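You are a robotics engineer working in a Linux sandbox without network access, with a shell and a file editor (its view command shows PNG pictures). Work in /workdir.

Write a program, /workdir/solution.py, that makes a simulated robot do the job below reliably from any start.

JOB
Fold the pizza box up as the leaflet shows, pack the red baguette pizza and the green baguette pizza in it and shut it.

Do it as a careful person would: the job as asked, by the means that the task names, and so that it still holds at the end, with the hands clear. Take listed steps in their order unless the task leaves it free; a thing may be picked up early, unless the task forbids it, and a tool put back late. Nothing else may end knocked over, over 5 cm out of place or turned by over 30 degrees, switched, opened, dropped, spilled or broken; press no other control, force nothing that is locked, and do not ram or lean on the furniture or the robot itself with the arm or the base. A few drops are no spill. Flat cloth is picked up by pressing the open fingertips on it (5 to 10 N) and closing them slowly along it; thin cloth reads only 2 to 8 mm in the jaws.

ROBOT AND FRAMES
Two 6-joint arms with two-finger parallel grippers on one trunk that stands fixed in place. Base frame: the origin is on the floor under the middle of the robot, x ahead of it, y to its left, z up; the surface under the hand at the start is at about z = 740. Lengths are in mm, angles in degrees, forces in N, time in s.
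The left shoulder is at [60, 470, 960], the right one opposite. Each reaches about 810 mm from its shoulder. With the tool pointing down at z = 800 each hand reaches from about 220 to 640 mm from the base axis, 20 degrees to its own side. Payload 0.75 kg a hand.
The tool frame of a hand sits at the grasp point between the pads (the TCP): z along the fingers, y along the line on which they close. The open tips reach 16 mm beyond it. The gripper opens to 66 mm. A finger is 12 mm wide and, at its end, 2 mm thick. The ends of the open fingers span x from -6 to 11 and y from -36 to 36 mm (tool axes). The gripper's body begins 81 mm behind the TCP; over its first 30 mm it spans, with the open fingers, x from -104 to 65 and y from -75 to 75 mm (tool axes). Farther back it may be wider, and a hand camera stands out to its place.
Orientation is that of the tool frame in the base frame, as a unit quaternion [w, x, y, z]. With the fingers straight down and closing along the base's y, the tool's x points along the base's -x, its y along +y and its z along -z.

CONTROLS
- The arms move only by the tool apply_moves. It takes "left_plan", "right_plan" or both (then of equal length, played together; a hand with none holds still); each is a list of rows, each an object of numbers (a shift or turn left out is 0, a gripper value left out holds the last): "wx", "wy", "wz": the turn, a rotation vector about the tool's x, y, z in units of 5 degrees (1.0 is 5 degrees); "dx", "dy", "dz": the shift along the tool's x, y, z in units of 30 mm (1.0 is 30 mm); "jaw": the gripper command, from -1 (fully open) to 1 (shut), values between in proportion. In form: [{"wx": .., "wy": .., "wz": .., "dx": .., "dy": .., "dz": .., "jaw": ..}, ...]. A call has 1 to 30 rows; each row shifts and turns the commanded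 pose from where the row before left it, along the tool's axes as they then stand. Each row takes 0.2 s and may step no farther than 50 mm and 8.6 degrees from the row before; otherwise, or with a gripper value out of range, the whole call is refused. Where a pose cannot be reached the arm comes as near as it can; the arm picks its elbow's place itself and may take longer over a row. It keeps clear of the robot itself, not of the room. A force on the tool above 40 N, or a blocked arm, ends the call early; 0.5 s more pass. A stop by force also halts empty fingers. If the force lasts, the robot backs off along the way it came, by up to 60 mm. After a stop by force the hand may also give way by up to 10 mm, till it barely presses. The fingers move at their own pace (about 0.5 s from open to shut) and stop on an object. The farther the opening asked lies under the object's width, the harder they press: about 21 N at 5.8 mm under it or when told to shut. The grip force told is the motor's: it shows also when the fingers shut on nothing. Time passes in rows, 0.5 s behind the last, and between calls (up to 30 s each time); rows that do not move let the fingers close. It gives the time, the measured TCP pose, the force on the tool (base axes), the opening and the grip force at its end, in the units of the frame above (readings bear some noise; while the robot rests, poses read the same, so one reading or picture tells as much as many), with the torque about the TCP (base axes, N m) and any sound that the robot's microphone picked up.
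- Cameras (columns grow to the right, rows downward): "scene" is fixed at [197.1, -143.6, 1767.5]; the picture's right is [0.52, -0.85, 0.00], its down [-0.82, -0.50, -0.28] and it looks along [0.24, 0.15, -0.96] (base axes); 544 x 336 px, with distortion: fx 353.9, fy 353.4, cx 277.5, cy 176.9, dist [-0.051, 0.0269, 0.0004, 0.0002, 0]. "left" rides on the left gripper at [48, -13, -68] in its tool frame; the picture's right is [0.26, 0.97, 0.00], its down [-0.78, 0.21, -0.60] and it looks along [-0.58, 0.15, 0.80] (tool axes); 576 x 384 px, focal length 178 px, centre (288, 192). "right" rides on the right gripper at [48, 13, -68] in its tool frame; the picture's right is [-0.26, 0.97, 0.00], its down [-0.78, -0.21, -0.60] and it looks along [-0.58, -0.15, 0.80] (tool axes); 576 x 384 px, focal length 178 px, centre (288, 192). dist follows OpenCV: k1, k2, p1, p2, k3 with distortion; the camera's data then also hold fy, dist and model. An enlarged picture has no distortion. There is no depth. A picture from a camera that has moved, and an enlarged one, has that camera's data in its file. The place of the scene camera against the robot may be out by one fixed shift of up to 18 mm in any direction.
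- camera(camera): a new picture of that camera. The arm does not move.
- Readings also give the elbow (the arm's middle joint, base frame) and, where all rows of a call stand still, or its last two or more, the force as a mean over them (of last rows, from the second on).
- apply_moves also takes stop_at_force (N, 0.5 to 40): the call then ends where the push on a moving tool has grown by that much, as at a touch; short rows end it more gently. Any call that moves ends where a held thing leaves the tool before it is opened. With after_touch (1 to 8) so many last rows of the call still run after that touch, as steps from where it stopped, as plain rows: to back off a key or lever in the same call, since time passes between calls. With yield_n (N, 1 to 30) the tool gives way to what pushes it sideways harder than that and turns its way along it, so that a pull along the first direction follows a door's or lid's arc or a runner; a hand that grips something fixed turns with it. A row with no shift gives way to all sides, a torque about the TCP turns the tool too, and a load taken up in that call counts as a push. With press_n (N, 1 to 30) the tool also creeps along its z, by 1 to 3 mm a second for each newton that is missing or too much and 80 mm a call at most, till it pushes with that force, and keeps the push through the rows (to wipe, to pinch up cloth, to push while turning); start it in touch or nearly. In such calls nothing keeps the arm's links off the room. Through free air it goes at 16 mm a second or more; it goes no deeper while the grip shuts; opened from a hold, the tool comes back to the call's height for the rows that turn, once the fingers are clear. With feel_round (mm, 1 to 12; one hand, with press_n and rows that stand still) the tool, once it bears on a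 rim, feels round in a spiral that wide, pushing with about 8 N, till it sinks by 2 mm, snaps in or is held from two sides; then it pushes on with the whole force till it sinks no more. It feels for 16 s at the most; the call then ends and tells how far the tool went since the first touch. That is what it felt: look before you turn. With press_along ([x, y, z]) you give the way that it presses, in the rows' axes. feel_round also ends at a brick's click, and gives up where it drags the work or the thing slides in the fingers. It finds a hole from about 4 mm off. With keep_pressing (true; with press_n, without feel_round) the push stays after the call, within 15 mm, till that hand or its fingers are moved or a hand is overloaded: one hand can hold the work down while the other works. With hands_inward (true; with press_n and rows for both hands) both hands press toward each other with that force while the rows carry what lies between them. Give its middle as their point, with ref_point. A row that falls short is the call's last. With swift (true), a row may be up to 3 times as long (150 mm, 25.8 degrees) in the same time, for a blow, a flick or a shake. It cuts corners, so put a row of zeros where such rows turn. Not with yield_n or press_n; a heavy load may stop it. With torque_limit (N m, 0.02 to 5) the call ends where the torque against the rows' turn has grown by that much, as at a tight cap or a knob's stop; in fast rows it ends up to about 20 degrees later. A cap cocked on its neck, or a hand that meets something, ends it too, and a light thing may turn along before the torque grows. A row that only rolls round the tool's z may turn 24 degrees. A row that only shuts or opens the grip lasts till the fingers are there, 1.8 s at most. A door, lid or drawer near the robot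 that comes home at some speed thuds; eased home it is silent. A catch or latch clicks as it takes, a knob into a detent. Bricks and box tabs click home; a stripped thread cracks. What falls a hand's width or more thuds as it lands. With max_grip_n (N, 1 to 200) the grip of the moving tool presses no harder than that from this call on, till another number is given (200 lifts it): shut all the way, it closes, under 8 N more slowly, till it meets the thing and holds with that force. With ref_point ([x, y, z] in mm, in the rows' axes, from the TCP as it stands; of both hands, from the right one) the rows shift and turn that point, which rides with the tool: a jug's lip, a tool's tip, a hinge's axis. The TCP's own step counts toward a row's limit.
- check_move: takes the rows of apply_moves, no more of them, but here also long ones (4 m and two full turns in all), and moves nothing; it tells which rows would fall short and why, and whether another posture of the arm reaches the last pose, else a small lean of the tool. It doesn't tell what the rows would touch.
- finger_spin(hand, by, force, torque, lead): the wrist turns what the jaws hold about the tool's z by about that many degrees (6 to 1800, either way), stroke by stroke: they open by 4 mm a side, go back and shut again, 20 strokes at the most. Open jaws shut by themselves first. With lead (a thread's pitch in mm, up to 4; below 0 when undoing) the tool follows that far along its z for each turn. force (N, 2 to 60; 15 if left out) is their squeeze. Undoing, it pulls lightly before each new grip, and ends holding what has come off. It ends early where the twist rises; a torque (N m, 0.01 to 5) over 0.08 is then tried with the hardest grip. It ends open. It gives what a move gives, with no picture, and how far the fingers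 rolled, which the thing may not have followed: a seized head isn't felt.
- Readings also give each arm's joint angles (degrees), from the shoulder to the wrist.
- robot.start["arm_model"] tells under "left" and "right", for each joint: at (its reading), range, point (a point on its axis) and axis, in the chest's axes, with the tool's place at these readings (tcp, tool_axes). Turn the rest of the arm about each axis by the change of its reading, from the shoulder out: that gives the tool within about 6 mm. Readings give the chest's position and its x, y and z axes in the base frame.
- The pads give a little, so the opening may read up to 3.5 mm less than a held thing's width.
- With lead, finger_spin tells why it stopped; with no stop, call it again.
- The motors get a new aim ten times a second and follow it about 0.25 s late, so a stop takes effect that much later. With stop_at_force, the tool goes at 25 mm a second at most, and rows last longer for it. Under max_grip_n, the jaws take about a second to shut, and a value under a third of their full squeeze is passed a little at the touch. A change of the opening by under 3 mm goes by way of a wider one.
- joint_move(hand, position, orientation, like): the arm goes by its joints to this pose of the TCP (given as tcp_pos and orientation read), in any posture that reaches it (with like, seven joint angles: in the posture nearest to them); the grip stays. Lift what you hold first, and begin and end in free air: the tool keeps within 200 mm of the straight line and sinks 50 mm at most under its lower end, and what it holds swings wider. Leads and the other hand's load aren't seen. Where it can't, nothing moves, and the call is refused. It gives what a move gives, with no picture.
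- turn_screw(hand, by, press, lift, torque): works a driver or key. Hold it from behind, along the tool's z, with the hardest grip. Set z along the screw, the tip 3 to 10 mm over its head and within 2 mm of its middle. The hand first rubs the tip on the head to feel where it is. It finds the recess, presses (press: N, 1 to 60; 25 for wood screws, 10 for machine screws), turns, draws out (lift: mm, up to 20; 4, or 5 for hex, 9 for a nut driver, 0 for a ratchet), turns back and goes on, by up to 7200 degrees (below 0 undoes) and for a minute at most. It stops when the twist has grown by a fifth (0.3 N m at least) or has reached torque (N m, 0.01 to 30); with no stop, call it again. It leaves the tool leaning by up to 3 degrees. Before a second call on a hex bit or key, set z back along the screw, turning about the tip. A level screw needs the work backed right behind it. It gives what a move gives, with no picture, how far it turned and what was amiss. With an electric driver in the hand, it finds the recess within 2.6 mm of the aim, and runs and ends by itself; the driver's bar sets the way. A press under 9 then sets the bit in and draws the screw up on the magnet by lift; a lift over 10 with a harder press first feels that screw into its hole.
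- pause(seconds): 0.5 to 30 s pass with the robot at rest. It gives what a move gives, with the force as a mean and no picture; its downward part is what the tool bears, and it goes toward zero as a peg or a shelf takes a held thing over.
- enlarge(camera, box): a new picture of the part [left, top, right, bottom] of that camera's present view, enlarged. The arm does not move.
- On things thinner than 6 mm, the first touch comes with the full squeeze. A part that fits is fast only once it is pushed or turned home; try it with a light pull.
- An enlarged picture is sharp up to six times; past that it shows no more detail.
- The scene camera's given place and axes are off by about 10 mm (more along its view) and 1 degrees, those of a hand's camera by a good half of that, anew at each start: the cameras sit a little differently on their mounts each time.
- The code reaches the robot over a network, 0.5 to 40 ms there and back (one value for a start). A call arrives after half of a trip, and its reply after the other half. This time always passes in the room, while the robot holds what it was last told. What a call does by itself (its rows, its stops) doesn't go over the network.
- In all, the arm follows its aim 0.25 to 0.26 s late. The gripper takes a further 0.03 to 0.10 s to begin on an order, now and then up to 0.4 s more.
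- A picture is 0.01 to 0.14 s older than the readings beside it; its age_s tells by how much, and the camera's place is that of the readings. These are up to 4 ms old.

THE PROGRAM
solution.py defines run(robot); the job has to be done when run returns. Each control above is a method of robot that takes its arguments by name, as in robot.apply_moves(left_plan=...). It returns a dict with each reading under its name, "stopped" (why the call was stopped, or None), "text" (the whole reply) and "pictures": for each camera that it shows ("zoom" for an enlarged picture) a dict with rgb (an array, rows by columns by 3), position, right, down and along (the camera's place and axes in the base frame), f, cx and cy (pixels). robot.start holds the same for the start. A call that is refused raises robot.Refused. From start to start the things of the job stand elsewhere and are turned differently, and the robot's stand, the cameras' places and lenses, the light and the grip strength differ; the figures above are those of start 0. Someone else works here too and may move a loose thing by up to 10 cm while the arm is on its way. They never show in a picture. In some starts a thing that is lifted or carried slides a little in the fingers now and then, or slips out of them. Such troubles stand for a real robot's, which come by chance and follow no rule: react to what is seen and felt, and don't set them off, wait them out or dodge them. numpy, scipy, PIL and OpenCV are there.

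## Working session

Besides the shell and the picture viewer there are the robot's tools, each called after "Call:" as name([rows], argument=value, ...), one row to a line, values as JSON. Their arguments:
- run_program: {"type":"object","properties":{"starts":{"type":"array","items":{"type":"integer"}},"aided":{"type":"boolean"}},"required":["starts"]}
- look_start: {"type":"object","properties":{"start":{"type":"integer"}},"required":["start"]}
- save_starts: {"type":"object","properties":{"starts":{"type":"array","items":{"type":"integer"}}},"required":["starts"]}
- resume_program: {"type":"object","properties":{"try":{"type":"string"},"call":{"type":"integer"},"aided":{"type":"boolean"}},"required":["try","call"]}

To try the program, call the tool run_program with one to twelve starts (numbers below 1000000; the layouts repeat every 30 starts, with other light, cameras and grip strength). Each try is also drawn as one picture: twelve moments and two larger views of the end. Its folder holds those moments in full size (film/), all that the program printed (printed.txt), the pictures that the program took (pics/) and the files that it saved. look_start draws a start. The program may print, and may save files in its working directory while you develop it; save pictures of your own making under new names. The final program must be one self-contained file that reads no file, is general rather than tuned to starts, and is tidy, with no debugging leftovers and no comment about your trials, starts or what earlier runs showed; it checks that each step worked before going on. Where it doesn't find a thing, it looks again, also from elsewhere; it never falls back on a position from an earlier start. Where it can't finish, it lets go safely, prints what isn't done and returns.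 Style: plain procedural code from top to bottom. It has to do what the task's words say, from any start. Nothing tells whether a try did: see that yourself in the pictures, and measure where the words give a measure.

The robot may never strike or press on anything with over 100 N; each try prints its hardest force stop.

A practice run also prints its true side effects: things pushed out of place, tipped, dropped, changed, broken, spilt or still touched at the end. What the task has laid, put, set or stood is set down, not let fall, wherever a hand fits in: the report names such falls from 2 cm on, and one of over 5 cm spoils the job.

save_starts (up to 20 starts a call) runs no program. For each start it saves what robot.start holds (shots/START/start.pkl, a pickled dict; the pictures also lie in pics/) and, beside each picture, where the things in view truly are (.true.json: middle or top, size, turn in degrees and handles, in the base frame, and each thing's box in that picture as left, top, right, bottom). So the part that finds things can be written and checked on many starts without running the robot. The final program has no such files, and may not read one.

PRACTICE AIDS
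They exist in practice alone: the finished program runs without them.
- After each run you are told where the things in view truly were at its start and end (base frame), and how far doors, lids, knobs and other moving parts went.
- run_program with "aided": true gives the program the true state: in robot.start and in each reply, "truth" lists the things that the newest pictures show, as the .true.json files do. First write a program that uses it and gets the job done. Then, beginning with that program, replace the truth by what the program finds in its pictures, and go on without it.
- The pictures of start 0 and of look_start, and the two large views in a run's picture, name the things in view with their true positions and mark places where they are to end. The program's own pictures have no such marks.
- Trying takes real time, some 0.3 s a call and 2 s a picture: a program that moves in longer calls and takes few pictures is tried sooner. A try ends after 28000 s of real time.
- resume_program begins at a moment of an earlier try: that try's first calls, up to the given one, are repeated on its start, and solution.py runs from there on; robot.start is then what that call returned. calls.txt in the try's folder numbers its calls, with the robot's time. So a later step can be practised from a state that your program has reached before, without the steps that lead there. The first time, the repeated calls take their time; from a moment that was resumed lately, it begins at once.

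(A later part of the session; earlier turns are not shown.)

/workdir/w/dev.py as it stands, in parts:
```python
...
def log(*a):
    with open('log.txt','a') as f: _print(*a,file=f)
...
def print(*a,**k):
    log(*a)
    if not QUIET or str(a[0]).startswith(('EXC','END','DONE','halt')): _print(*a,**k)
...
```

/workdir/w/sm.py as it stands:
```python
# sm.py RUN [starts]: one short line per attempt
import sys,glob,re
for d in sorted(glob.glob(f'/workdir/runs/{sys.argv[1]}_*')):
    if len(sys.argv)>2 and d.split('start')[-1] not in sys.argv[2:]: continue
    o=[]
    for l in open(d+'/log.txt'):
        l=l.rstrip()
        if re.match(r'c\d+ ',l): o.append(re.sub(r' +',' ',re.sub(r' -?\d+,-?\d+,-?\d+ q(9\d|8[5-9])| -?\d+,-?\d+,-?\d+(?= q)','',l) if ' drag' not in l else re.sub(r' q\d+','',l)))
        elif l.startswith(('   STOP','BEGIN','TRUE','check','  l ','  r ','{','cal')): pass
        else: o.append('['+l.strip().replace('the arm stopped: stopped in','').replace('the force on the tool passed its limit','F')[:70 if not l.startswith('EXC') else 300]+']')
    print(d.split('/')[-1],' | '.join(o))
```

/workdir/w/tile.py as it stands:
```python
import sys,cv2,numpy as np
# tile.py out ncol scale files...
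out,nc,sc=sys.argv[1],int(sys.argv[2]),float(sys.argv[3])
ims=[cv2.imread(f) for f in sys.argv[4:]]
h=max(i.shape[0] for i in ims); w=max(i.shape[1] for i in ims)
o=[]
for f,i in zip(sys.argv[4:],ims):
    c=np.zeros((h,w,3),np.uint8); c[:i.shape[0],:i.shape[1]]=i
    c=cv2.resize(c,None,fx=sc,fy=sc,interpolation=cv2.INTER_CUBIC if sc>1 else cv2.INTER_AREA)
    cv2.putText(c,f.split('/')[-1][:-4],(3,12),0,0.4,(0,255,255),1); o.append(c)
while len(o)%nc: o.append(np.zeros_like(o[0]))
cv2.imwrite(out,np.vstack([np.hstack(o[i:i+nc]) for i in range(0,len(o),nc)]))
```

Call:
run_program(starts=[22,2,7,0,13], aided=true)

```text
start 22: the program ran to its end; ended at 1048 s after 533 calls; force stops 0; side effects: pizza box is still touched; pizza box inner is still touched; picture: runs/086_start22/film.png
truly, at the start (base frame, mm): pizza box middle [382.0, 96.0, 741.0], turned 2.0 degrees; red baguette pizza middle [612.0, -184.0, 761.0], turned -52.0 degrees; pizza box inside top [382.0, 98.0, 743.0], turned 2.0 degrees; green baguette pizza middle [573.0, -129.0, 761.0], turned -57.0 degrees; pizza box left back ear middle [260.0, 215.0, 741.0], turned to 0.0 degrees (shut 90.0, open 0.0); pizza box left side middle [264.0, 92.0, 741.0], turned to -0.0 degrees (shut 90.0, open 0.0); pizza box back wall middle [378.0, 219.0, 741.0], turned to -0.0 degrees (shut 90.0, open 0.0); pizza box left lid wing middle [267.0, 337.0, 741.0], turned to 0.0 degrees (shut 90.0, open 0.0); pizza box lid middle [375.0, 337.0, 741.0], turned to 0.0 degrees (shut 90.0, open 0.0); pizza box right back ear middle [496.0, 222.0, 741.0], turned to 0.0 degrees (shut 90.0, open 0.0); pizza box right side middle [500.0, 99.0, 741.0], turned to 0.0 degrees (shut 90.0, open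 0.0); pizza box left front ear middle [267.0, -30.0, 741.0], turned to -0.0 degrees (shut 90.0, open 0.0); pizza box front wall middle [385.0, -27.0, 741.0], turned to -0.0 degrees (shut 90.0, open 0.0); pizza box wall top middle [386.0, -57.0, 741.0], turned to -0.0 degrees (shut 90.0, open 0.0); pizza box right lid wing middle [483.0, 344.0, 741.0], turned to 0.0 degrees (shut 90.0, open 0.0); pizza box inner wall middle [387.0, -87.0, 741.0], turned to -0.0 degrees (shut 90.0, open 0.0)
truly, at the end (base frame, mm): pizza box middle [418.0, -298.0, 956.0], turned 0.0 degrees; red baguette pizza middle [612.0, -184.0, 761.0], turned -52.0 degrees; pizza box inside top [418.0, -296.0, 956.0], turned 0.0 degrees; green baguette pizza middle [574.0, -129.0, 761.0], turned -57.0 degrees; pizza box front wall middle [419.0, -377.0, 1018.0], turned to 89.7 degrees (shut 90.0, open 0.0); pizza box inner wall middle [419.0, -363.0, 1019.0], turned to 121.4 degrees (shut 90.0, open 0.0); pizza box wall top middle [419.0, -364.0, 1044.0], turned to 41.7 degrees (shut 90.0, open 0.0); pizza box left front ear middle [356.0, -374.0, 1017.0], turned to 89.6 degrees (shut 90.0, open 0.0); pizza box left side middle [327.0, -288.0, 981.0], turned to 89.0 degrees (shut 90.0, open 0.0); pizza box right side middle [510.0, -288.0, 980.0], turned to 89.5 degrees (shut 90.0, open 0.0); pizza box left back ear middle [356.0, -201.0, 944.0], turned to 89.0 degrees (shut 90.0, open 0.0); pizza box right back ear middle [482.0, -196.0, 941.0], turned to 76.5 degrees (shut 90.0, open 0.0); pizza box back wall middle [418.0, -185.0, 907.0], turned to -2.1 degrees (shut 90.0, open 0.0); red napkin middle [386.0, -402.0, 757.0], its own corners [[403.0, -472.0, 741.0], [484.0, -377.0, 764.0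], [423.0, -279.0, 741.0], [307.0, -412.0, 741.0]], 34% lying open; brown pot lid middle [441.0, 652.0, 747.0], turned 90.0 degrees; blue pot lid middle [536.0, 652.0, 747.0], turned 90.0 degrees
truly, parts that move: pizza box left back ear turns from 90 (shut) to 0 (open) degrees: 0 at the start, -28.9 to 153.4 on the way, 89 at the end; pizza box left side turns from 90 (shut) to 0 (open) degrees: -0 at the start, -0 to 148.5 on the way, 89 at the end; pizza box back wall turns from 90 (shut) to 0 (open) degrees: -0 at the start, -2.5 to 2.5 on the way, -2.1 at the end; pizza box left lid wing turns from 90 (shut) to 0 (open) degrees: 0 at the start, 0 to 1.2 on the way, 1.1 at the end; pizza box lid turns from 90 (shut) to 0 (open) degrees: 0 at the start, -1.2 to 2 on the way, -0.5 at the end; pizza box right back ear turns from 90 (shut) to 0 (open) degrees: 0 at the start, -45.6 to 162.4 on the way, 76.5 at the end; pizza box right side turns from 90 (shut) to 0 (open) degrees: 0 at the start, 0 to 153.2 on the way, 89.5 at the end; pizza box left front ear turns from 90 (shut) to 0 (open) degrees: -0 at the start, -28.4 to 149.1 on the way, 89.6 at the end
EXC Trouble('the box is not to be seen') [('fold_front', 1903), ('perform', 1864), ('attempt', 2029), ('attempt', 1859), ('look', 924)]
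END 1413s cpu 98 sim 1046.5 calls 533

start 2: the program ran to its end; ended at 1367 s after 693 calls; force stops 1, the hardest at 40 N; side effects: none; picture: runs/086_start2/film.png
truly, at the start (base frame, mm): pizza box middle [354.0, 122.0, 741.0], turned -10.0 degrees; red baguette pizza middle [568.0, -178.0, 761.0], turned -81.0 degrees; pizza box inside top [354.0, 123.0, 743.0], turned -10.0 degrees; green baguette pizza middle [561.0, -110.0, 761.0], turned -86.0 degrees; pizza box inner wall middle [323.0, -58.0, 741.0], turned to -0.0 degrees (shut 90.0, open 0.0); pizza box left side middle [237.0, 142.0, 741.0], turned to 0.0 degrees (shut 90.0, open 0.0); pizza box wall top middle [328.0, -29.0, 741.0], turned to -0.0 degrees (shut 90.0, open 0.0); pizza box front wall middle [333.0, 0.0, 741.0], turned to -0.0 degrees (shut 90.0, open 0.0); pizza box back wall middle [374.0, 243.0, 741.0], turned to -0.0 degrees (shut 90.0, open 0.0); pizza box right side middle [470.0, 102.0, 741.0], turned to 0.0 degrees (shut 90.0, open 0.0); pizza box left front ear middle [216.0, 21.0, 741.0], turned to -0.0 degrees (shut 90.0, open 0.0); pizza box left back ear middle [258.0, 262.0, 741.0], turned to 0.0 degrees (shut 90.0, open 0.0); pizza box right front ear middle [449.0, -19.0, 741.0], turned to -0.0 degrees (shut 90.0, open 0.0); pizza box right back ear middle [491.0, 222.0, 741.0], turned to 0.0 degrees (shut 90.0, open 0.0); serving board middle [564.0, -144.0, 746.0], turned -84.0 degrees; red napkin middle [336.0, -402.0, 757.0], its own corners [[353.0, -472.0, 741.0], [434.0, -377.0, 764.0], [373.0, -279.0, 741.0], [257.0, -412.0, 741.0]], 34% lying open
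truly, at the end (base frame, mm): pizza box middle [384.0, 106.0, 741.0], turned -10.0 degrees; red baguette pizza middle [577.0, -182.0, 761.0], turned -82.0 degrees; pizza box inside top [385.0, 107.0, 743.0], turned -10.0 degrees; green baguette pizza middle [571.0, -114.0, 761.0], turned -87.0 degrees; red napkin middle [336.0, -402.0, 757.0], its own corners [[353.0, -472.0, 741.0], [434.0, -377.0, 764.0], [373.0, -279.0, 741.0], [257.0, -412.0, 741.0]], 34% lying open; brown pot lid middle [391.0, 652.0, 747.0], turned 90.0 degrees; pizza box left lid wing middle [320.0, 365.0, 742.0], turned to 0.3 degrees (shut 90.0, open 0.0); pizza box lid flap middle [445.0, 455.0, 742.0], turned to 0.0 degrees (shut 90.0, open 0.0); brown pot lid middle [391.0, 740.0, 747.0], turned 90.0 degrees; blue pot lid middle [486.0, 652.0, 747.0], turned 90.0 degrees; pizza box lid middle [426.0, 344.0, 741.0], turned to -0.0 degrees (shut 90.0, open 0.0); yellow dish cloth middle [564.0, -403.0, 754.0], its own corners [[664.0, -404.0, 751.0], [613.0, -365.0, 741.0], [461.0, -377.0, 741.0], [583.0, -517.0, 742.0]], 37% lying open; red pot lid middle [486.0, 740.0, 747.0], turned 90.0 degrees; pizza box left back ear middle [339.0, 206.0, 768.0], turned to 93.7 degrees (shut 90.0, open 0.0); pizza box right lid wing middle [533.0, 329.0, 742.0], turned to 0.2 degrees (shut 90.0, open 0.0); pizza box back wall middle [405.0, 227.0, 741.0], turned to 0.0 degrees (shut 90.0, open 0.0)
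truly, parts that move: pizza box inner wall turns from 90 (shut) to 0 (open) degrees: -0 at the start, -0.1 to 106.8 on the way, 96.3 at the end; pizza box left side turns from 90 (shut) to 0 (open) degrees: 0 at the start, 0 to 151.6 on the way, 89.9 at the end; pizza box wall top turns from 90 (shut) to 0 (open) degrees: -0 at the start, -0.6 to 97.5 on the way, 82.9 at the end; pizza box front wall turns from 90 (shut) to 0 (open) degrees: -0 at the start, -0.3 to 90.5 on the way, 89.5 at the end; pizza box back wall turns from 90 (shut) to 0 (open) degrees: -0 at the start, -1.1 to 1.4 on the way, 0 at the end; pizza box right side turns from 90 (shut) to 0 (open) degrees: 0 at the start, 0 to 153.5 on the way, 90.5 at the end; pizza box left front ear turns from 90 (shut) to 0 (open) degrees: -0 at the start, -40.4 to 147.8 on the way, 89.6 at the end; pizza box left back ear turns from 90 (shut) to 0 (open) degrees: 0 at the start, -40.8 to 161.7 on the way, 93.7 at the end
EXC Trouble('the front wall does not lock') [('fold_front', 1900), ('until', 1104)]
END 1778s cpu 148 sim 1364.4 calls 693

start 7: the program ran to its end; ended at 1467 s after 712 calls; force stops 3, the hardest at 40 N; side effects: none; picture: runs/086_start7/film.png
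truly, at the start (base frame, mm): pizza box middle [454.0, 203.0, 741.0], turned 0.0 degrees; red baguette pizza middle [377.0, -86.0, 761.0], turned 63.0 degrees; pizza box inside top [454.0, 205.0, 743.0], turned 0.0 degrees; green baguette pizza middle [342.0, -145.0, 761.0], turned 58.0 degrees; serving board middle [359.0, -115.0, 746.0], turned 60.0 degrees; pizza box inner wall middle [455.0, 20.0, 741.0], turned to -0.0 degrees (shut 90.0, open 0.0); pizza box left front ear middle [337.0, 80.0, 741.0], turned to -0.0 degrees (shut 90.0, open 0.0); pizza box wall top middle [455.0, 50.0, 741.0], turned to -0.0 degrees (shut 90.0, open 0.0); pizza box left side middle [336.0, 202.0, 741.0], turned to 0.0 degrees (shut 90.0, open 0.0); pizza box front wall middle [455.0, 80.0, 741.0], turned to -0.0 degrees (shut 90.0, open 0.0); red napkin middle [336.0, -352.0, 757.0], its own corners [[353.0, -422.0, 741.0], [434.0, -327.0, 764.0], [373.0, -229.0, 741.0], [257.0, -362.0, 741.0]], 34% lying open; pizza box left back ear middle [336.0, 325.0, 741.0], turned to 0.0 degrees (shut 90.0, open 0.0); pizza box back wall middle [454.0, 326.0, 741.0], turned to -0.0 degrees (shut 90.0, open 0.0); pizza box right front ear middle [573.0, 81.0, 741.0], turned to -0.0 degrees (shut 90.0, open 0.0); yellow dish cloth middle [564.0, -353.0, 754.0], its own corners [[664.0, -354.0, 751.0], [613.0, -315.0, 741.0], [461.0, -327.0, 741.0], [583.0, -467.0, 742.0]], 37% lying open; pizza box right side middle [572.0, 203.0, 741.0], turned to 0.0 degrees (shut 90.0, open 0.0)
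truly, at the end (base frame, mm): pizza box middle [430.0, 142.0, 741.0], turned 11.0 degrees; red baguette pizza middle [375.0, -91.0, 761.0], turned 62.0 degrees; pizza box inside top [430.0, 144.0, 743.0], turned 11.0 degrees; green baguette pizza middle [342.0, -145.0, 761.0], turned 58.0 degrees; red napkin middle [336.0, -352.0, 757.0], its own corners [[353.0, -422.0, 741.0], [434.0, -327.0, 764.0], [373.0, -229.0, 741.0], [257.0, -362.0, 741.0]], 34% lying open; pizza box lid flap middle [363.0, 490.0, 742.0], turned to 1.1 degrees (shut 90.0, open 0.0); pizza box left lid wing middle [278.0, 362.0, 742.0], turned to 0.4 degrees (shut 90.0, open 0.0); pizza box lid middle [384.0, 379.0, 742.0], turned to -0.0 degrees (shut 90.0, open 0.0); yellow dish cloth middle [564.0, -353.0, 754.0], its own corners [[664.0, -354.0, 751.0], [613.0, -315.0, 741.0], [461.0, -327.0, 741.0], [583.0, -467.0, 742.0]], 37% lying open; serving board middle [359.0, -115.0, 746.0], turned 60.0 degrees; pizza box left back ear middle [350.0, 224.0, 769.0], turned to 86.0 degrees (shut 90.0, open 0.0); pizza box right lid wing middle [489.0, 403.0, 742.0], turned to 1.0 degrees (shut 90.0, open 0.0); brown pot lid middle [391.0, 702.0, 747.0], turned 90.0 degrees; pizza box back wall middle [407.0, 263.0, 742.0], turned to 0.0 degrees (shut 90.0, open 0.0); pizza box right back ear middle [474.0, 253.0, 769.0], turned to 76.5 degrees (shut 90.0, open 0.0)
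truly, parts that move: pizza box inner wall turns from 90 (shut) to 0 (open) degrees: -0 at the start, -0.2 to 112.9 on the way, 66.4 at the end; pizza box left front ear turns from 90 (shut) to 0 (open) degrees: -0 at the start, -29.2 to 150.1 on the way, 87.9 at the end; pizza box wall top turns from 90 (shut) to 0 (open) degrees: -0 at the start, -0.5 to 97.5 on the way, 49.5 at the end; pizza box left side turns from 90 (shut) to 0 (open) degrees: 0 at the start, 0 to 148.6 on the way, 88.6 at the end; pizza box front wall turns from 90 (shut) to 0 (open) degrees: -0 at the start, -0.8 to 90.7 on the way, 50.2 at the end; pizza box left back ear turns from 90 (shut) to 0 (open) degrees: 0 at the start, -29.7 to 149.1 on the way, 86 at the end; pizza box back wall turns from 90 (shut) to 0 (open) degrees: -0 at the start, -2.4 to 3 on the way, 0 at the end; pizza box right front ear turns from 90 (shut) to 0 (open) degrees: -0 at the start, -35 to 138.9 on the way, 86.1 at the end
EXC Trouble('the front wall does not lock') [('fold_front', 1900), ('until', 1104)]
END 1986s cpu 255 sim 1437.6 calls 712

start 0: the program ran to its end; ended at 1581 s after 836 calls; force stops 3, the hardest at 40 N; side effects: none; picture: runs/086_start0/film.png
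truly, at the start (base frame, mm): pizza box middle [417.0, 54.0, 741.0], turned 12.0 degrees; red baguette pizza middle [440.0, -222.0, 761.0], turned 101.0 degrees; pizza box inside top [417.0, 55.0, 743.0], turned 12.0 degrees; green baguette pizza middle [450.0, -290.0, 761.0], turned 96.0 degrees; red napkin middle [386.0, -502.0, 757.0], its own corners [[403.0, -572.0, 741.0], [484.0, -477.0, 764.0], [423.0, -379.0, 741.0], [307.0, -512.0, 741.0]], 34% lying open; pizza box left side middle [302.0, 29.0, 741.0], turned to 0.0 degrees (shut 90.0, open 0.0); pizza box left back ear middle [277.0, 149.0, 741.0], turned to 0.0 degrees (shut 90.0, open 0.0); serving board middle [445.0, -256.0, 746.0], turned 98.0 degrees; pizza box back wall middle [392.0, 174.0, 741.0], turned to -0.0 degrees (shut 90.0, open 0.0); yellow dish cloth middle [614.0, -503.0, 754.0], its own corners [[714.0, -504.0, 751.0], [663.0, -465.0, 741.0], [511.0, -477.0, 741.0], [633.0, -617.0, 742.0]], 37% lying open; pizza box left front ear middle [327.0, -91.0, 741.0], turned to -0.0 degrees (shut 90.0, open 0.0); pizza box front wall middle [443.0, -67.0, 741.0], turned to -0.0 degrees (shut 90.0, open 0.0); pizza box right side middle [533.0, 78.0, 741.0], turned to 0.0 degrees (shut 90.0, open 0.0); pizza box left lid wing middle [262.0, 271.0, 741.0], turned to 0.0 degrees (shut 90.0, open 0.0); pizza box right back ear middle [508.0, 198.0, 741.0], turned to 0.0 degrees (shut 90.0, open 0.0); pizza box lid middle [368.0, 290.0, 741.0], turned to 0.0 degrees (shut 90.0, open 0.0)
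truly, at the end (base frame, mm): pizza box middle [359.0, 87.0, 741.0], turned -15.0 degrees; red baguette pizza middle [440.0, -222.0, 761.0], turned 101.0 degrees; pizza box inside top [359.0, 89.0, 743.0], turned -15.0 degrees; green baguette pizza middle [450.0, -290.0, 761.0], turned 96.0 degrees; pizza box left lid wing middle [332.0, 334.0, 807.0], turned to 85.3 degrees (shut 90.0, open 0.0); pizza box lid flap middle [442.0, 403.0, 834.0], turned to 61.2 degrees (shut 90.0, open 0.0); red napkin middle [386.0, -502.0, 757.0], its own corners [[403.0, -572.0, 741.0], [484.0, -477.0, 764.0], [423.0, -379.0, 741.0], [307.0, -512.0, 741.0]], 34% lying open; pizza box lid middle [419.0, 314.0, 786.0], turned to -1.6 degrees (shut 90.0, open 0.0); brown pot lid middle [441.0, 552.0, 747.0], turned 90.0 degrees; serving board middle [445.0, -256.0, 746.0], turned 98.0 degrees; pizza box right lid wing middle [505.0, 288.0, 806.0], turned to 82.1 degrees (shut 90.0, open 0.0); brown pot lid middle [441.0, 640.0, 747.0], turned 90.0 degrees; pizza box left back ear middle [323.0, 194.0, 768.0], turned to 88.8 degrees (shut 90.0, open 0.0); blue pot lid middle [536.0, 552.0, 747.0], turned 90.0 degrees; pizza box back wall middle [390.0, 205.0, 750.0], turned to 18.8 degrees (shut 90.0, open 0.0); red pot lid middle [536.0, 640.0, 747.0], turned 90.0 degrees
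truly, parts that move: pizza box left side turns from 90 (shut) to 0 (open) degrees: 0 at the start, 0 to 150.3 on the way, 89.5 at the end; pizza box left back ear turns from 90 (shut) to 0 (open) degrees: 0 at the start, -36.5 to 154.1 on the way, 88.8 at the end; pizza box back wall turns from 90 (shut) to 0 (open) degrees: -0 at the start, -1.1 to 56.2 on the way, 18.8 at the end; pizza box left front ear turns from 90 (shut) to 0 (open) degrees: -0 at the start, -36 to 151 on the way, 89.6 at the end; pizza box front wall turns from 90 (shut) to 0 (open) degrees: -0 at the start, -0.8 to 90.5 on the way, 89.5 at the end; pizza box right side turns from 90 (shut) to 0 (open) degrees: 0 at the start, 0 to 150.1 on the way, 89.5 at the end; pizza box left lid wing turns from 90 (shut) to 0 (open) degrees: 0 at the start, 0 to 144.4 on the way, 85.3 at the end; pizza box right back ear turns from 90 (shut) to 0 (open) degrees: 0 at the start, -35 to 160.8 on the way, 92.6 at the end
EXC Trouble('the lid does not stay up') [('fold_lid', 1911), ('until', 1104)]
END 2059s cpu 142 sim 1580.0 calls 836

start 13: the program ran to its end; ended at 2011 s after 1004 calls; force stops 0; side effects: none; picture: runs/086_start13/film.png
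truly, at the start (base frame, mm): pizza box middle [483.0, 198.0, 741.0], turned -6.0 degrees; red baguette pizza middle [549.0, -104.0, 761.0], turned 90.0 degrees; pizza box inside top [483.0, 200.0, 743.0], turned -6.0 degrees; green baguette pizza middle [545.0, -172.0, 761.0], turned 85.0 degrees; pizza box left side middle [366.0, 210.0, 741.0], turned to 0.0 degrees (shut 90.0, open 0.0); pizza box left front ear middle [353.0, 88.0, 741.0], turned to -0.0 degrees (shut 90.0, open 0.0); pizza box front wall middle [471.0, 76.0, 741.0], turned to -0.0 degrees (shut 90.0, open 0.0); pizza box left back ear middle [378.0, 332.0, 741.0], turned to 0.0 degrees (shut 90.0, open 0.0); pizza box wall top middle [468.0, 46.0, 741.0], turned to -0.0 degrees (shut 90.0, open 0.0); pizza box inner wall middle [464.0, 17.0, 741.0], turned to -0.0 degrees (shut 90.0, open 0.0); red napkin middle [386.0, -352.0, 757.0], its own corners [[403.0, -422.0, 741.0], [484.0, -327.0, 764.0], [423.0, -229.0, 741.0], [307.0, -362.0, 741.0]], 34% lying open; pizza box back wall middle [496.0, 321.0, 741.0], turned to -0.0 degrees (shut 90.0, open 0.0); divider middle [706.0, -800.0, 769.0], turned 90.0 degrees; pizza box right side middle [601.0, 186.0, 741.0], turned to 0.0 degrees (shut 90.0, open 0.0); pizza box right front ear middle [588.0, 64.0, 741.0], turned to -0.0 degrees (shut 90.0, open 0.0); pizza box left lid wing middle [401.0, 453.0, 741.0], turned to 0.0 degrees (shut 90.0, open 0.0)
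truly, at the end (base frame, mm): pizza box middle [402.0, 100.0, 741.0], turned 2.0 degrees; red baguette pizza middle [432.0, 107.0, 752.0], turned 3.0 degrees; pizza box inside top [402.0, 101.0, 743.0], turned 2.0 degrees; green baguette pizza middle [370.0, 104.0, 752.0], turned 3.0 degrees; red napkin middle [386.0, -352.0, 757.0], its own corners [[403.0, -422.0, 741.0], [484.0, -327.0, 764.0], [423.0, -229.0, 741.0], [307.0, -362.0, 741.0]], 34% lying open; brown pot lid middle [441.0, 702.0, 747.0], turned 90.0 degrees; pizza box back wall middle [398.0, 197.0, 768.0], turned to 87.8 degrees (shut 90.0, open 0.0); pizza box right back ear middle [461.0, 196.0, 768.0], turned to 89.7 degrees (shut 90.0, open 0.0); yellow dish cloth middle [614.0, -353.0, 754.0], its own corners [[714.0, -354.0, 751.0], [663.0, -315.0, 741.0], [511.0, -327.0, 741.0], [633.0, -467.0, 742.0]], 37% lying open; blue pot lid middle [536.0, 702.0, 747.0], turned 90.0 degrees; brown pot lid middle [441.0, 790.0, 747.0], turned 90.0 degrees; pizza box left lid wing middle [314.0, 100.0, 770.0], turned to 88.1 degrees (shut 90.0, open 0.0); pizza box lid middle [402.0, 107.0, 791.0], turned to 94.3 degrees (shut 90.0, open 0.0); pizza box left side middle [311.0, 96.0, 768.0], turned to 89.7 degrees (shut 90.0, open 0.0)
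truly, parts that move: pizza box left side turns from 90 (shut) to 0 (open) degrees: 0 at the start, 0 to 147.1 on the way, 89.7 at the end; pizza box left front ear turns from 90 (shut) to 0 (open) degrees: -0 at the start, -25.7 to 151.9 on the way, 89.6 at the end; pizza box front wall turns from 90 (shut) to 0 (open) degrees: -0 at the start, -0.2 to 90.5 on the way, 89.5 at the end; pizza box left back ear turns from 90 (shut) to 0 (open) degrees: 0 at the start, -26 to 158.7 on the way, 89.7 at the end; pizza box wall top turns from 90 (shut) to 0 (open) degrees: -0 at the start, -0.6 to 97.5 on the way, 92.7 at the end; pizza box inner wall turns from 90 (shut) to 0 (open) degrees: -0 at the start, -0.1 to 109 on the way, 86.6 at the end; pizza box back wall turns from 90 (shut) to 0 (open) degrees: -0 at the start, -1.3 to 90.5 on the way, 87.8 at the end; pizza box right side turns from 90 (shut) to 0 (open) degrees: 0 at the start, 0 to 153.5 on the way, 89.7 at the end
halt 1004
END 2658s cpu 330 sim 2010.9 calls 1004
```

```bash
cd /workdir; python3 w/sm.py 086 13 0 | cut -c1-2600; python3 w/sm.py 086 2 7 22 | cut -c1-2000
```

```text
086_start0 [ row 4 (left hand): F at 40 N (the readings are from after the stop); ] | c50 lift fs l8 | c69 lift fs l8 fs=7 | c85 lift fs l9 fs=34 | c101 bend fs l11 fs=80 | c116 drag l11 418,102,-10 | [ row 2 (left hand): F at 40 N (the readings are from after the stop); ] | c127 lift ns l12 | c143 lift ns l12 ns=9 | c162 lift ns l10 ns=31 | c179 drag l7 403,106,0 | c190 bend ns l11 ns=79 | c204 overfold fs l12 ffe=-14 fbe=-14 | c226 overfold ns l11 nfe=-15 nbe=-20 | c248 ear fbe l11 fs=75 fbe=95 | c270 ear nbe l10 ns=74 nbe=91 | c292 ear ffe r10 fs=81 ffe=81 | c314 ear nfe r11 ns=78 nfe=89 | [the inner wall slid under the fingers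] | c336 lift I r10 | c352 drag l12 399,100,0 fs=89 | c363 lift I r10 | c382 front r11 F=51 | c407 bend fs l12 | c417 bend ns l12 ns=90 | c428 drag l12 401,85,0 | [the inner wall does not go down] | c439 wall r4 T=32 I=53 | c490 bend fs l12 | c500 bend ns l12 | c511 drag l12 385,103,-10 | [TEXT heard: click, click] | c522 wall r7 F=88 T=90 I=90 ffe=90 | [the far wing slipped from the fingers] | c575 lift fw l12 | c593 lift fw l12 fw=12 | c610 lift fw l7 fw=40 | c626 bend fw l8 fw=83 | c640 lift nw l12 nw=8 | c658 lift nw l12 nw=36 | c674 bend nw l12 nw=85 | [ row 2 (left hand): F at 40 N (the readings are from after the stop); ] | c693 lift flap l12 | c708 lift flap l12 flap=9 | c727 lift flap l12 flap=33 | c743 bend flap l12 flap=62 | c759 lid l11 B=18 | [the left hand finds no free way] | c782 lid l11 | [the left hand finds no free way] | c795 lid l11 | [the left hand finds no free way] | c808 lid l11 | [the left hand finds no free way] | c821 lid l11 | [EXC Trouble('the lid does not stay up') [('fold_lid', 1911), ('until', 1104)]] | [[359, 87, 741] -15.0 ns=90? fs=90? nfe=90? ffe=90? nbe=89 fbe=93? F=90] | [END 2059s cpu 142 sim 1580.0 calls 836]
086_start13 c49 lift ns l12 ns=8 | c67 lift ns l10 ns=27 | [the fingers did not shut on the near side] | c83 bend ns l4 | c97 bend ns l2 ns=80 | c115 drag l12 401,149,-9 | c126 lift fs l11 fs=8 | c145 lift fs l9 fs=27 | [the fingers did not shut on the far side] | c161 bend fs l9 | [the fingers did not shut on the far side] | c178 bend fs l12 | [TEXT left hand out of reach, approached as far as the arm can: row 16 ] | [the arm stopped: it fell short] | c197 drag l12 304,171,-8 | c206 bend fs l12 fs=81 | c221 drag l12 389,115,-10 | c232 overfold fs l12 ffe=-20 fbe=-20 | c254 overfold ns l12 nfe=-10 nbe=-19 !nbe:-10/-19 | c276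 ear fbe l11 fs=77 fbe=96 !nbe:-10/-19 | c298 ear nbe l11 ns=74 nbe=93 | c320 ear ffe r11 ffe=87 | c342 ear nfe r11 nfe=89 | c364 lift I r10 | [the right hand is caught] | c383 front r12 | c407 lift I l8 I=6 | c425 front r12 q83 F=50 | c450 bend fs l12 q82 fs=89 | c460 bend ns l12 q77 ns=82 !ns:88/82 | [the right hand is caught] | c471 wall r3 T=52 I=28 !ns:88/82 | c507 bend fs l12 q84 !ns:88/82 | c518 bend ns l12 ns=87 | c529 drag l12 419,143,11 | [TEXT heard: click, click] | c540 wall r1 q80 F=91 T=91 I=98 | c591 lift fw l10 q78 fw=6 | c608 lift fw l10 q78 fw=36 | c624 bend fw l10 q78 fw=86 | c639 drag l12 416,180,1 | c650 lift nw l11 q84 nw=10 | c671 lift nw l12 q82 nw=34 | [the fingers did not shut on the near wing] | c688 bend nw l12 !nw:41/34 | c702 bend nw l12 q83 nw=86 | c719 lift flap l12 q84 flap=9 | c738 lift flap l12 flap=35 | c755 bend flap l12 q83 flap=64 | c773 drag l12 386,160,0 | c784 lid l7 q76 B=18 | c811 drag l12 402,98,1 | c822 lid l11 q71 B=36 lid=11 | [the red pizza is not where it should be] | c847 pack red r-2 q71 | [z 745.0 m0.55 []] | c879 pack red l3 q71 | [z 736.0 m0.57 [array([ 32.,   5., 180.])]] | [the green pizza is not where it should be] | c908 pack green r3 q70 | [z 747.0 m0.58 [array([ 32.,   5., 180.])]] | c939 pack green l12 q70 | [z 739.0 m0.66 [array([ 32.,   5., 180.]), array([-32.9,   7.1, 180. ])] | c965 lid l6 q80 F=83 I=83 B=94 lid=88 flap=88 !fbe:90/96 B:88/94 lid:94/88 pose [-0.3 5.8 -0.6] | [halt 1004] | [END 2658s cpu 330 sim 2010.9 calls 1004]
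086_start2 [the far side slipped from the fingers] | c50 lift fs l12 fs=6 | [ row 4 (left hand): F at 40 N (the readings are from after the stop); ] | c66 lift fs l10 | c82 lift fs l10 fs=24 | c99 lift fs l10 fs=43 | c116 bend fs l12 fs=80 | c131 drag l11 403,103,-10 | [the near side slipped from the fingers] | c142 lift ns l12 | c159 lift ns l12 ns=9 | c178 lift ns l11 ns=32 | c194 bend ns l8 ns=81 | c212 drag l12 401,104,-10 | [the left hand is caught] | c223 overfold fs l10 | c244 overfold fs l12 fs=85 ffe=-20 fbe=-20 | c266 overfold ns l12 nfe=-17 nbe=-18 | c288 ear fbe l11 fs=77 fbe=96 | c310 ear nbe l11 ns=75 nbe=95 | c332 ear ffe r11 ffe=89 | c354 ear nfe r8 ns=80 nfe=87 | c376 lift I r11 I=5 | c395 front r12 F=49 | c420 bend fs l12 fs=90 | c430 bend ns l12 ns=89 | c441 drag l12 402,86,0 | [the hands cannot both get at the wall top] | c452 wall | c453 bend fs l12 | c463 bend ns l12 | [the inner wall does not go down] | c474 wall r4 F=53 T=45 I=30 | c530 bend fs l12 | c540 bend ns l12 | c551 drag l12 401,85,0 | [TEXT heard: click, click] | [TEXT left hand out of reach, approached as far as the arm can: row 27 ] | [the arm stopped: it fell short] | c562 wall r4 F=90 T=31 I=104 ffe=83 | c619 bend fs l12 | c629 bend ns l12 | c640 drag l12 387,102,-9 | [TEXT left hand out of reach, approached as far as the arm can: row 12 ] | [the arm stopped: it fell short] | c651 wall r3 T=27 I=109 | [EXC Trouble('the front wall does not lock') [('fold_front', 1900), ('until', 1104)]] | [[384, 106, 741] -10.0 ns=90? fs=90? nfe=90? ffe=90? nbe=94 fbe=95? F=9] | [END 1778s cpu 148 sim 1364.4 calls 693]
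086_start22 c49 lift fs l11 fs=12 | c65 lift fs l12 fs=33 | c82 bend fs l12 fs=81 | c97 drag l11 416,102,-10 | c108 lift ns l12 ns=8 | c128 lift ns l10 ns=27 | c145 drag l8 401,104,0 | c156 bend ns l11 ns=79 | c172 overfold fs l12 ffe=-19 fbe=-20 | c194 overfold ns l11 nfe=-12 nbe=-11 | c216 ear fbe l11 fs=77 fbe=95 | c238 ear nbe l10 ns=75 nbe=90 | c260 ear ffe r10 fs=81 ffe=82 | c282 ear nfe r11 nfe=89 | c304 lift I r10 | c323 front r11 F=51 | c348 bend fs l12 fs=89 ffe=89 | c358 bend ns l12 ns=88 | c369 drag l12 401,85,0 | [the inner wall does not go down] | c380 wall r3 q77 F=56 T=39 I=63 nbe=83 !F:51/56 T:50/39 | c434 drag l11 398,103,-1 nbe=90 fbe=78 | c445 bend fs l12 | c455 bend ns l12 | c466 drag l12 401,84,0 !T:50/39 | [the inner wall does not go down] | c477 wall r4 F=52 T=46 !F:90/52 I:122/60 pose [ 57.3 -30.8 8.8] | [EXC Trouble('the box is not to be seen') [('fold_front', 1903), ('perform', 1864), ('attempt', 2029), ('attempt', 1859), ('look', 924)]] | [[418, -298, 956] 0.0 t23 ns=89 fs=90 nfe=90 ffe=90 nbe=89 fbe=76 F=90 ] | [END 1413s cpu 98 sim 1046.5 calls 533]
086_start7 [ row 4 (left hand): F at 40 N (the readings are from after the stop); ] | c49 lift fs l11 | [the far side slipped from the fingers] | c66 lift fs l12 | c82 lift fs l11 fs=10 | [the far side slid under the fingers] | c98 lift fs l9 | [the far side slid under the fingers] | c110 lift fs l10 | c122 lift fs l11 fs=35 | [the fingers did not shut on the far side] | c138 bend fs l12 | c156 bend fs l12 fs=79 | c177 drag l12 434,190,-10 | [ row 2 (left hand): F at 40 N (the readings are from after the stop); ] | c188 lift ns l12 | [ row 2 (left hand): F at 40 N (the readings are from after the stop); ] | c206 lift ns l12 | c224 lift ns l12 ns=9 | c246 lift ns l10 ns=28 | c263 drag l5 418,191,11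 | c274 bend ns l12 ns=80 | c289 overfold fs l12 fs=84 ffe=-19 fbe=-16 | c312 overfold ns l12 nfe=-13 nbe=-13 | c335 ear fbe l5 fs=74 fbe=83 !fbe:95/83 | c358 ear nbe l5 ns=75 nbe=86 !fbe:95/83 | c383 drag l12 429,192,-20 fs=89 fbe=95 | c394 ear ffe r7 fs=82 ffe=81 | c417 ear nfe r8 nfe=88 | [the inner wall slid under the fingers] | c440 lift I l7 | c457 lift I l12 I=7 | c474 drag l12 444,147,21 | c485 front r10 F=51 | c511 bend fs l12 fs=88 | c522 drag l12 396,117,0 | c533 bend ns l12 ns=88 | c544 drag l12 405,87,-9 | [the left hand finds no free way] | c555 wall r3 F=91 T=100 I=104 nfe=84 ffe=90 | [the inner wall does not go down] | c606 wall r4 q66 F=15 T=34 I=53 nw=9 !F:51/15 T:49/34 I:67/53 nw:0/9 pose [16. -9.6 3.2] | c655 drag l11 430,142,11 nw=1 !fbe:76/95 | c666 bend fs l12 !fbe:76/95 | c676 bend ns l12 !fbe:76/95 | [the hands cannot both get at the front wall] | c687 wall !fbe:76/95 | c688 bend fs l12 !fbe:76/95 | c698 bend ns l12 !fbe:76/95 | [the hands cannot both get at the front wall] | c709 wall !fbe:76/95 | [EXC Trouble('the front wall does not lock') [('fold_front', 1900), ('until', 1104)]] | [[430, 142, 741] 11.0 ns=89? fs=89? nfe=88? ffe=86? nbe=86 fbe=76 F=50?] | [END 1986s cpu 255 sim 1437.6 calls 712]
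```

```bash
cd /workdir; cat > w/op.sh <<'E'
#!/bin/bash
# op.sh RUN START CALL... : log of those attempts
r=$1; s=$2; shift; shift
for c in "$@"; do awk -v c=$c '$1=="BEGIN"&&$2==c{p=1} p&&!/^check/{print} $1=="c"c{p=0}' /workdir/runs/${r}_start$s/log.txt | cut -c1-${W:-120} | sed 's/^ *//'; done
E
chmod +x w/op.sh; w/op.sh 086 22 380 | tail -n +8;  w/op.sh 086 0 522 | tail -n +3; w/op.sh 086 13 471 | tail -n +7
```

```text
r  -3,-101,49 e 2,-1,2 f -1,-3,6 o 66,1 T=51
r  -2,-95,41 e 2,3,5 f -3,0,6 o 56,2 T=78
r  2,-89,37 e -2,6,3 f -4,-2,6 o 43,1 ns=90 F=88 T=97
r held 2,-89,37 e -2,5,3 f -2,-1,6 o 43,1 
r  8,-85,34 e -7,4,-3 f -3,0,5 o 40,2 I=23
r  8,-87,26 e -8,6,-2 f -2,-1,7 o 34,2 I=46
r  7,-90,21 e -7,4,-2 f -2,-1,4 o 28,2 I=60
r  3,-80,13 e -3,-1,-7 f -4,-11,8 o 36,5 I=51
r  4,-80,9 e -4,-1,-3 f 2,-3,6 o 36,5 I=52
r shut 0,-87,3 e 0,3,3 f 1,-4,5 o 20,23 T=81 I=86
r shut -6,-84,2 e 6,-5,4 f 7,6,0 o 27,22 T=58 I=99
r shut -8,-85,2 e 8,-3,4 f 3,4,2 o 26,22 T=53 I=105
r shut -9,-85,2 e 8,-4,4 f 3,3,2 o 25,22 T=50 I=108
r shut -9,-85,2 e 9,-4,4 f 1,2,4 o 26,22 
r shut -9,-84,2 e 9,-3,4 f 1,-2,0 o 28,25 T=60 I=96
r shut -9,-85,2 e 9,-2,4 f 2,-1,4 o 27,22 T=56 I=101
r shut -9,-84,2 e 9,-2,5 f 1,-1,4 o 27,21 T=58 I=99
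the inner wall does not go down
TRUE [436, -55, 761] 0.0 t5 ns=88 fs=90? nfe=88 ffe=87 nbe=89? fbe=77? F=51 T=50 I=65 B=2? lid=2?
c380 wall r3 435,-59,0 q77 F=56 T=39 I=63 nbe=83 !F:51/56 T:50/39
r  15,-107,50 e 3,0,3 f 0,-1,-2 o 60,0 F=54 T=56
r  15,-92,60 e 3,-5,-4 f 0,-3,-3 o 61,1 ffe=88 F=75
r  16,-83,55 e 2,-1,-1 f -1,-4,-1 o 60,2 F=81
r  18,-72,52 e 0,1,-2 f -4,-8,3 o 61,3 nfe=90 ffe=90 F=90
r  23,-88,32 e -5,4,8 f -1,3,4 o 43,3 F=85 T=70 I=60
r held 22,-90,29 e -4,6,11 f 0,3,2 o 43,2 T=75
r  22,-90,24 e -4,9,7 f -1,-1,2 o 40,1 F=88 T=88
r  23,-86,22 e -5,4,2 f 0,0,0 o 35,1 
r  23,-87,22 e -5,2,-2 f -1,0,2 o 28,1 T=93 I=64
r  21,-78,18 e -2,-3,-11 f -4,-11,6 o 36,4 F=90 T=91 I=53
r  21,-78,13 e -3,-3,-7 f 1,-6,7 o 35,4 I=56
r shut 20,-84,6 e -2,1,0 f 0,-5,4 o 19,21 F=89 T=79 I=89
r shut 15,-90,2 e 3,-2,4 f 2,1,0 o 9,19 T=71 I=109
r eased 14,-90,2 e 4,-3,4 f 3,4,1 o 10,4 
l 4 -70,-93,60 e 0,-1,-1 f -1,0,7 o 0,15 
l 12 -70,-93,60 e 0,0,-1 f -1,0,15 o 0,15 
l 20 -70,-93,60 e 0,0,-1 f 1,-1,22 o 0,15 
l 26 -70,-93,60 e 0,0,-1 f -1,-2,22 o 0,15 
l 30 -70,-93,60 e 0,0,-1 f 1,-2,29 o 0,16 
l held -71,-93,60 e 0,-1,-1 f 1,-1,32 o 0,16 
l 4 -71,-94,60 e 1,0,-1 f -1,1,3 o 0,15 t1 
l 12 -71,-93,60 e 1,0,-1 f 0,0,11 o 0,15 
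l 20 -71,-93,60 e 1,0,-1 f 0,-1,20 o 0,15 
l 26 -71,-93,60 e 1,0,-1 f 1,0,26 o 0,15 
l 30 -71,-93,60 e 1,0,-1 f 0,0,28 o 0,15 
TEXT heard: click, click
l held -71,-91,57 e 1,-2,2 f 0,-1,29 o 0,15 T=94 I=86
TRUE [388, 107, 741] -9.0 ns=90? fs=90? nfe=90? ffe=90? nbe=90 fbe=93? F=90? T=93? I=87?
c522 wall r7 388,105,-9 q91 F=88 T=90 I=90 ffe=90
r  1,-109,56 e 4,-1,3 f 0,-7,5 o 65,0 T=28 I=26
r  1,-104,50 e 4,1,3 f -2,-5,6 o 66,0 T=48
r  2,-96,42 e 3,2,7 f -2,-2,6 o 56,1 T=77 I=24
r  8,-90,39 e -3,5,4 f -3,-3,5 o 42,1 ns=90 F=88 T=94
r held 8,-90,38 e -3,5,5 f -3,-2,4 o 42,1 T=96
r  13,-85,37 e -8,3,-3 f -3,-2,6 o 39,1 I=27
r  14,-85,31 e -9,3,-4 f -1,-2,5 o 34,2 I=42
r  14,-87,26 e -9,2,-4 f 0,-2,5 o 26,2 I=57
r  10,-80,20 e -5,0,-10 f -2,-21,8 o 34,0 I=50
the right hand is caught
TRUE [358, 178, 741] -9.0 ns=88 fs=90 nfe=89? ffe=87? nbe=92 fbe=95 F=51? T=55? I=24?
c471 wall r3 359,177,-10 q85 T=52 I=28 !ns:88/82
```

```bash
cd /workdir; w/op.sh 086 22 477 | tail -n 16; w/op.sh 086 2 474 | tail -n 13;  ls runs/086_start22/film; ls runs/086_start22/pics | tail -8; sed -n '414,432p' runs/086_start22/calls.txt | cut -c1-100
```

```text
r  1,-88,26 e -2,6,5 f -2,1,2 o 39,2 F=86 T=53 I=91
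r  6,-92,19 e -6,10,5 f -2,-2,2 o 35,1 F=88 T=70
r  7,-91,20 e -7,6,-1 f -3,-2,1 o 27,1 T=72 I=93
r  4,-77,18 e -4,-4,-11 f -4,-11,5 o 35,4 T=68 I=78
r  5,-77,13 e -4,-4,-6 f 2,-3,6 o 35,3 F=90 T=70
r shut -1,-82,2 e 1,0,5 f 5,4,0 o 23,26 T=41 I=119
r shut -4,-83,1 e 4,-6,5 f 8,9,0 o 24,23 
r shut -6,-83,2 e 6,-6,4 f 5,6,-1 o 24,24 T=45 I=115
r shut -7,-83,2 e 7,-6,5 f 4,7,-2 o 25,25 
r shut -8,-84,2 e 8,-5,4 f 3,5,-1 o 24,24 T=42 I=117
r shut -9,-84,2 e 9,-6,4 f 3,5,0 o 24,22 
r shut -9,-84,2 e 9,-6,4 f 2,4,0 o 24,22 
r shut -8,-84,2 e 8,-6,4 f 3,4,1 o 24,21 T=45 I=115
the inner wall does not go down
TRUE [418, -298, 955] 0.0 t23 ns=89 fs=90 nfe=90 ffe=90 nbe=89 fbe=76 F=90 T=42 I=122 B=-2
c477 wall r4 473,-332,9 q92 F=52 T=46 !F:90/52 I:122/60 pose [ 57.3 -30.8   8.8]
STOP 501 stopped in row 1 (right hand): the held thing left the tool; the comma
r  0,-79,6 e 0,-2,0 f -3,-9,5 o 33,8 T=94 I=58
r shut -3,-77,3 e 3,-4,4 f -2,-5,-1 o 38,28 T=87 I=56
r shut -7,-76,3 e 7,-5,3 f 2,1,2 o 44,25 F=80 T=42 I=51
r shut -5,-77,3 e 5,-3,3 f 1,-1,4 o 40,28 T=32 I=48
r shut -4,-76,3 e 4,-6,4 f 3,2,1 o 40,27 T=36 I=41
r shut -4,-77,3 e 4,-5,4 f 3,3,1 o 39,27 T=31 I=46
r shut -4,-79,3 e 4,-4,3 f 3,1,2 o 39,25 F=78 T=33 I=44
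r shut -3,-78,4 e 3,-4,3 f 3,2,1 o 39,24 
r shut -3,-79,4 e 3,-4,2 f 3,3,3 o 39,25 T=32
the inner wall does not go down
TRUE [397, 109, 742] 1.0 ns=90? fs=90? nfe=87? ffe=88? nbe=94 fbe=95? F=51? T=47? I=30?
c474 wall r4 399,107,0 q86 F=53 T=45 I=30
00_0s.png
01_43s.png
02_87s.png
03_143s.png
04_230s.png
05_345s.png
06_472s.png
07_662s.png
08_796s.png
09_918s.png
10_1036s.png
11_1048s.png
581_scene.json
581_scene.png
582_zoom.json
582_zoom.png
583_scene.json
583_scene.png
584_zoom.json
584_zoom.png
414 834.1 s apply_moves
415 835.4 s apply_moves
416 838.0 s apply_moves
417 839.2 s apply_moves
418 841.7 s apply_moves
419 842.9 s apply_moves
420 845.4 s apply_moves
421 847.0 s apply_moves
422 848.1 s apply_moves
423 849.0 s apply_moves
424 850.0 s apply_moves
425 850.9 s apply_moves
426 852.0 s apply_moves
427 852.9 s apply_moves
428 853.8 s apply_moves
429 858.4 s apply_moves
430 863.1 s apply_moves
431 863.2 s enlarge
432 864.0 s camera
```

```bash
cd /workdir; python3 w/tile.py /tmp/o.png 2 1.0 runs/086_start22/film/10_1036s.png runs/086_start22/pics/584_zoom.png; python3 -c "
from PIL import Image; print(Image.open('/tmp/o.png').size)"
```

```text
(1280, 400)
```

View /tmp/o.png

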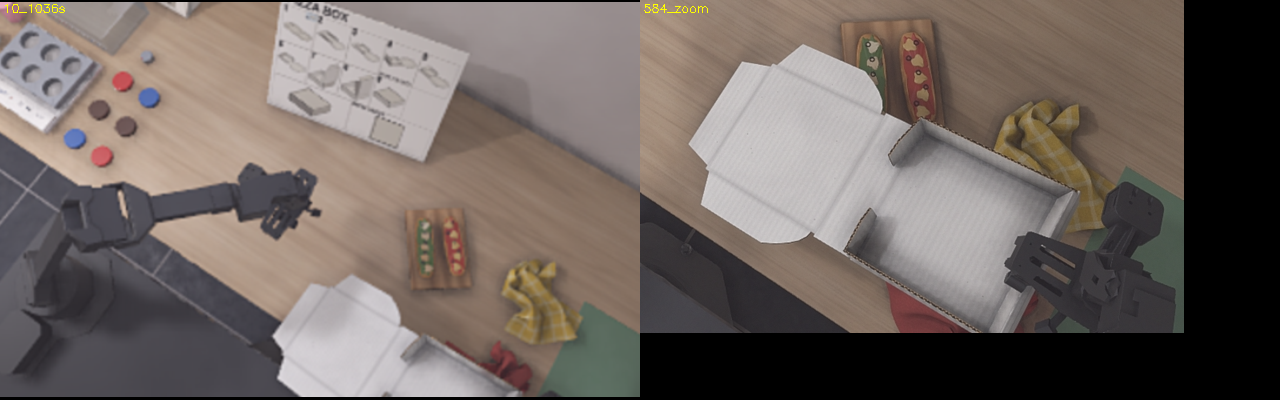

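```bash
cd /workdir; (w/op.sh 086 0 50 127 693; w/op.sh 086 2 50 66 142; w/op.sh 086 7 49 66 98 110 188 206 440) | grep -v -e '^TRUE' -e '^c[0-9]' -e '^the' -e '^STOP' | sed 's/ e [-0-9,]*//' | awk '/^BEGIN/{printf "\n%s %s: ",$2,$4; next} {$1=""; printf "%s;",$0}' | cut -c1-420
```

```text
50 fs:  landed (-15, 1) 21 90,33,5 f -3,1,19 o 66,0; level -2.1 -36 90,33,5 f 6,-2,26 o 66,0; level -2.7 25 90,34,5 f -1,5,24 o 66,0; near 86,34,6 f 10,-3,20 o 58,11; grip 86,34,5 f 9,-3,26 o 58,20; 10 86,35,5 f 8,-2,22 o 49,21 fs=13;
127 ns:  landed (0, 1) 21 -92,21,3 f -1,1,19 o 66,0; level -2.1 -23 -92,21,3 f -4,1,22 o 66,0; level -2.7 35 -92,21,4 f -3,-1,18 o 66,1;
693 flap:  landed (0, 1) 21 -5,327,4 f -8,-2,28 o 58,0; level -2.1 1 -5,327,4 f -3,5,26 o 58,0;
50 fs:  landed (0, 1) 21 91,-1,3 f -4,2,20 o 66,0; level -2.1 33 91,-1,4 f -4,4,24 o 66,0; near 87,-1,3 f 13,-2,23 o 58,11; grip 87,-1,3 f 9,-2,24 o 57,17; 10 87,-1,4 f 5,-1,27 o 57,15 fs=14; 21 70,-3,-5 f -9,6,29 o 0,11 fs=5;
66 fs:  landed (0, 1) 48 90,-2,3 f 1,-1,19 o 66,0; grip 87,-2,4 f 9,-2,17 o 59,17; 12 87,-1,4 f 5,0,24 o 59,17 fs=21;
142 ns:  landed (0, 1) 21 -92,0,3 f -2,1,18 o 66,0; level -2.1 -35 -92,0,3 f -7,1,20 o 65,0; level -2.7 -34 -91,0,3 f -6,1,23 o 65,0; level -3.2 38 -91,1,4 f -3,-3,17 o 66,0; near -91,0,3 f -14,7,26 o 55,6; grip -90,0,3 f -5,-2,20 o 55,16; 10 -84,1,2 f 0,-1,9 o 36,0;
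49 fs:  landed (0, -1) 21 90,38,3 f -4,1,18 o 64,0; level -2.1 29 89,38,3 f 3,0,24 o 66,0; near 87,39,3 f 12,-3,20 o 57,8; grip 86,39,2 f 7,0,27 o 56,21;
66 fs:  landed (0, 1) 21 91,21,2 f 0,-1,16 o 66,0; level -2.1 23 91,21,2 f -2,3,24 o 65,0; near 87,20,3 f 12,-2,19 o 58,8; grip 86,20,2 f 9,0,26 o 57,20; 10 86,20,3 f 6,0,29 o 57,19 fs=14; 21 72,19,-6 f -5,2,24 o 0,16 fs=0;
98 fs:  landed (0, 1) 41 90,-1,2 f -2,0,18 o 66,1; grip 87,-1,5 f 10,-3,18 o 43,21 fs=14;
110 fs:  landed (0, 1) 41 90,2,2 f 4,0,12 o 65,0; grip 88,2,5 f 7,-1,18 o 42,21 fs=14;
188 ns:  landed (0, 1) 21 -92,1,2 f 0,2,16 o 66,0; level -2.1 -33 -91,1,2 f -3,1,20 o 65,0; level -2.7 38 -90,1,2 f -1,-2,14 o 66,0; near -86,1,2 f -10,2,21 o 57,6;
206 ns:  landed (0, 1) 21 -92,1,2 f -2,0,18 o 66,0; level -2.1 -33 -92,1,2 f -3,2,20 o 65,0; level -2.7 38 -91,1,2 f -2,-1,19 o 66,0; near -88,1,2 f -12,2,22 o 56,6;
440 I:  landed (15, 1) 21 22,-157,3 f -8,4,20 o 65,0; level -2.1 11 21,-156,2 f -2,-6,29 o 66,0; near 20,-152,3 f 3,-8,16 o 56,10; grip 20,-155,3 f 5,-10,20 o 40,21 I=3;
```

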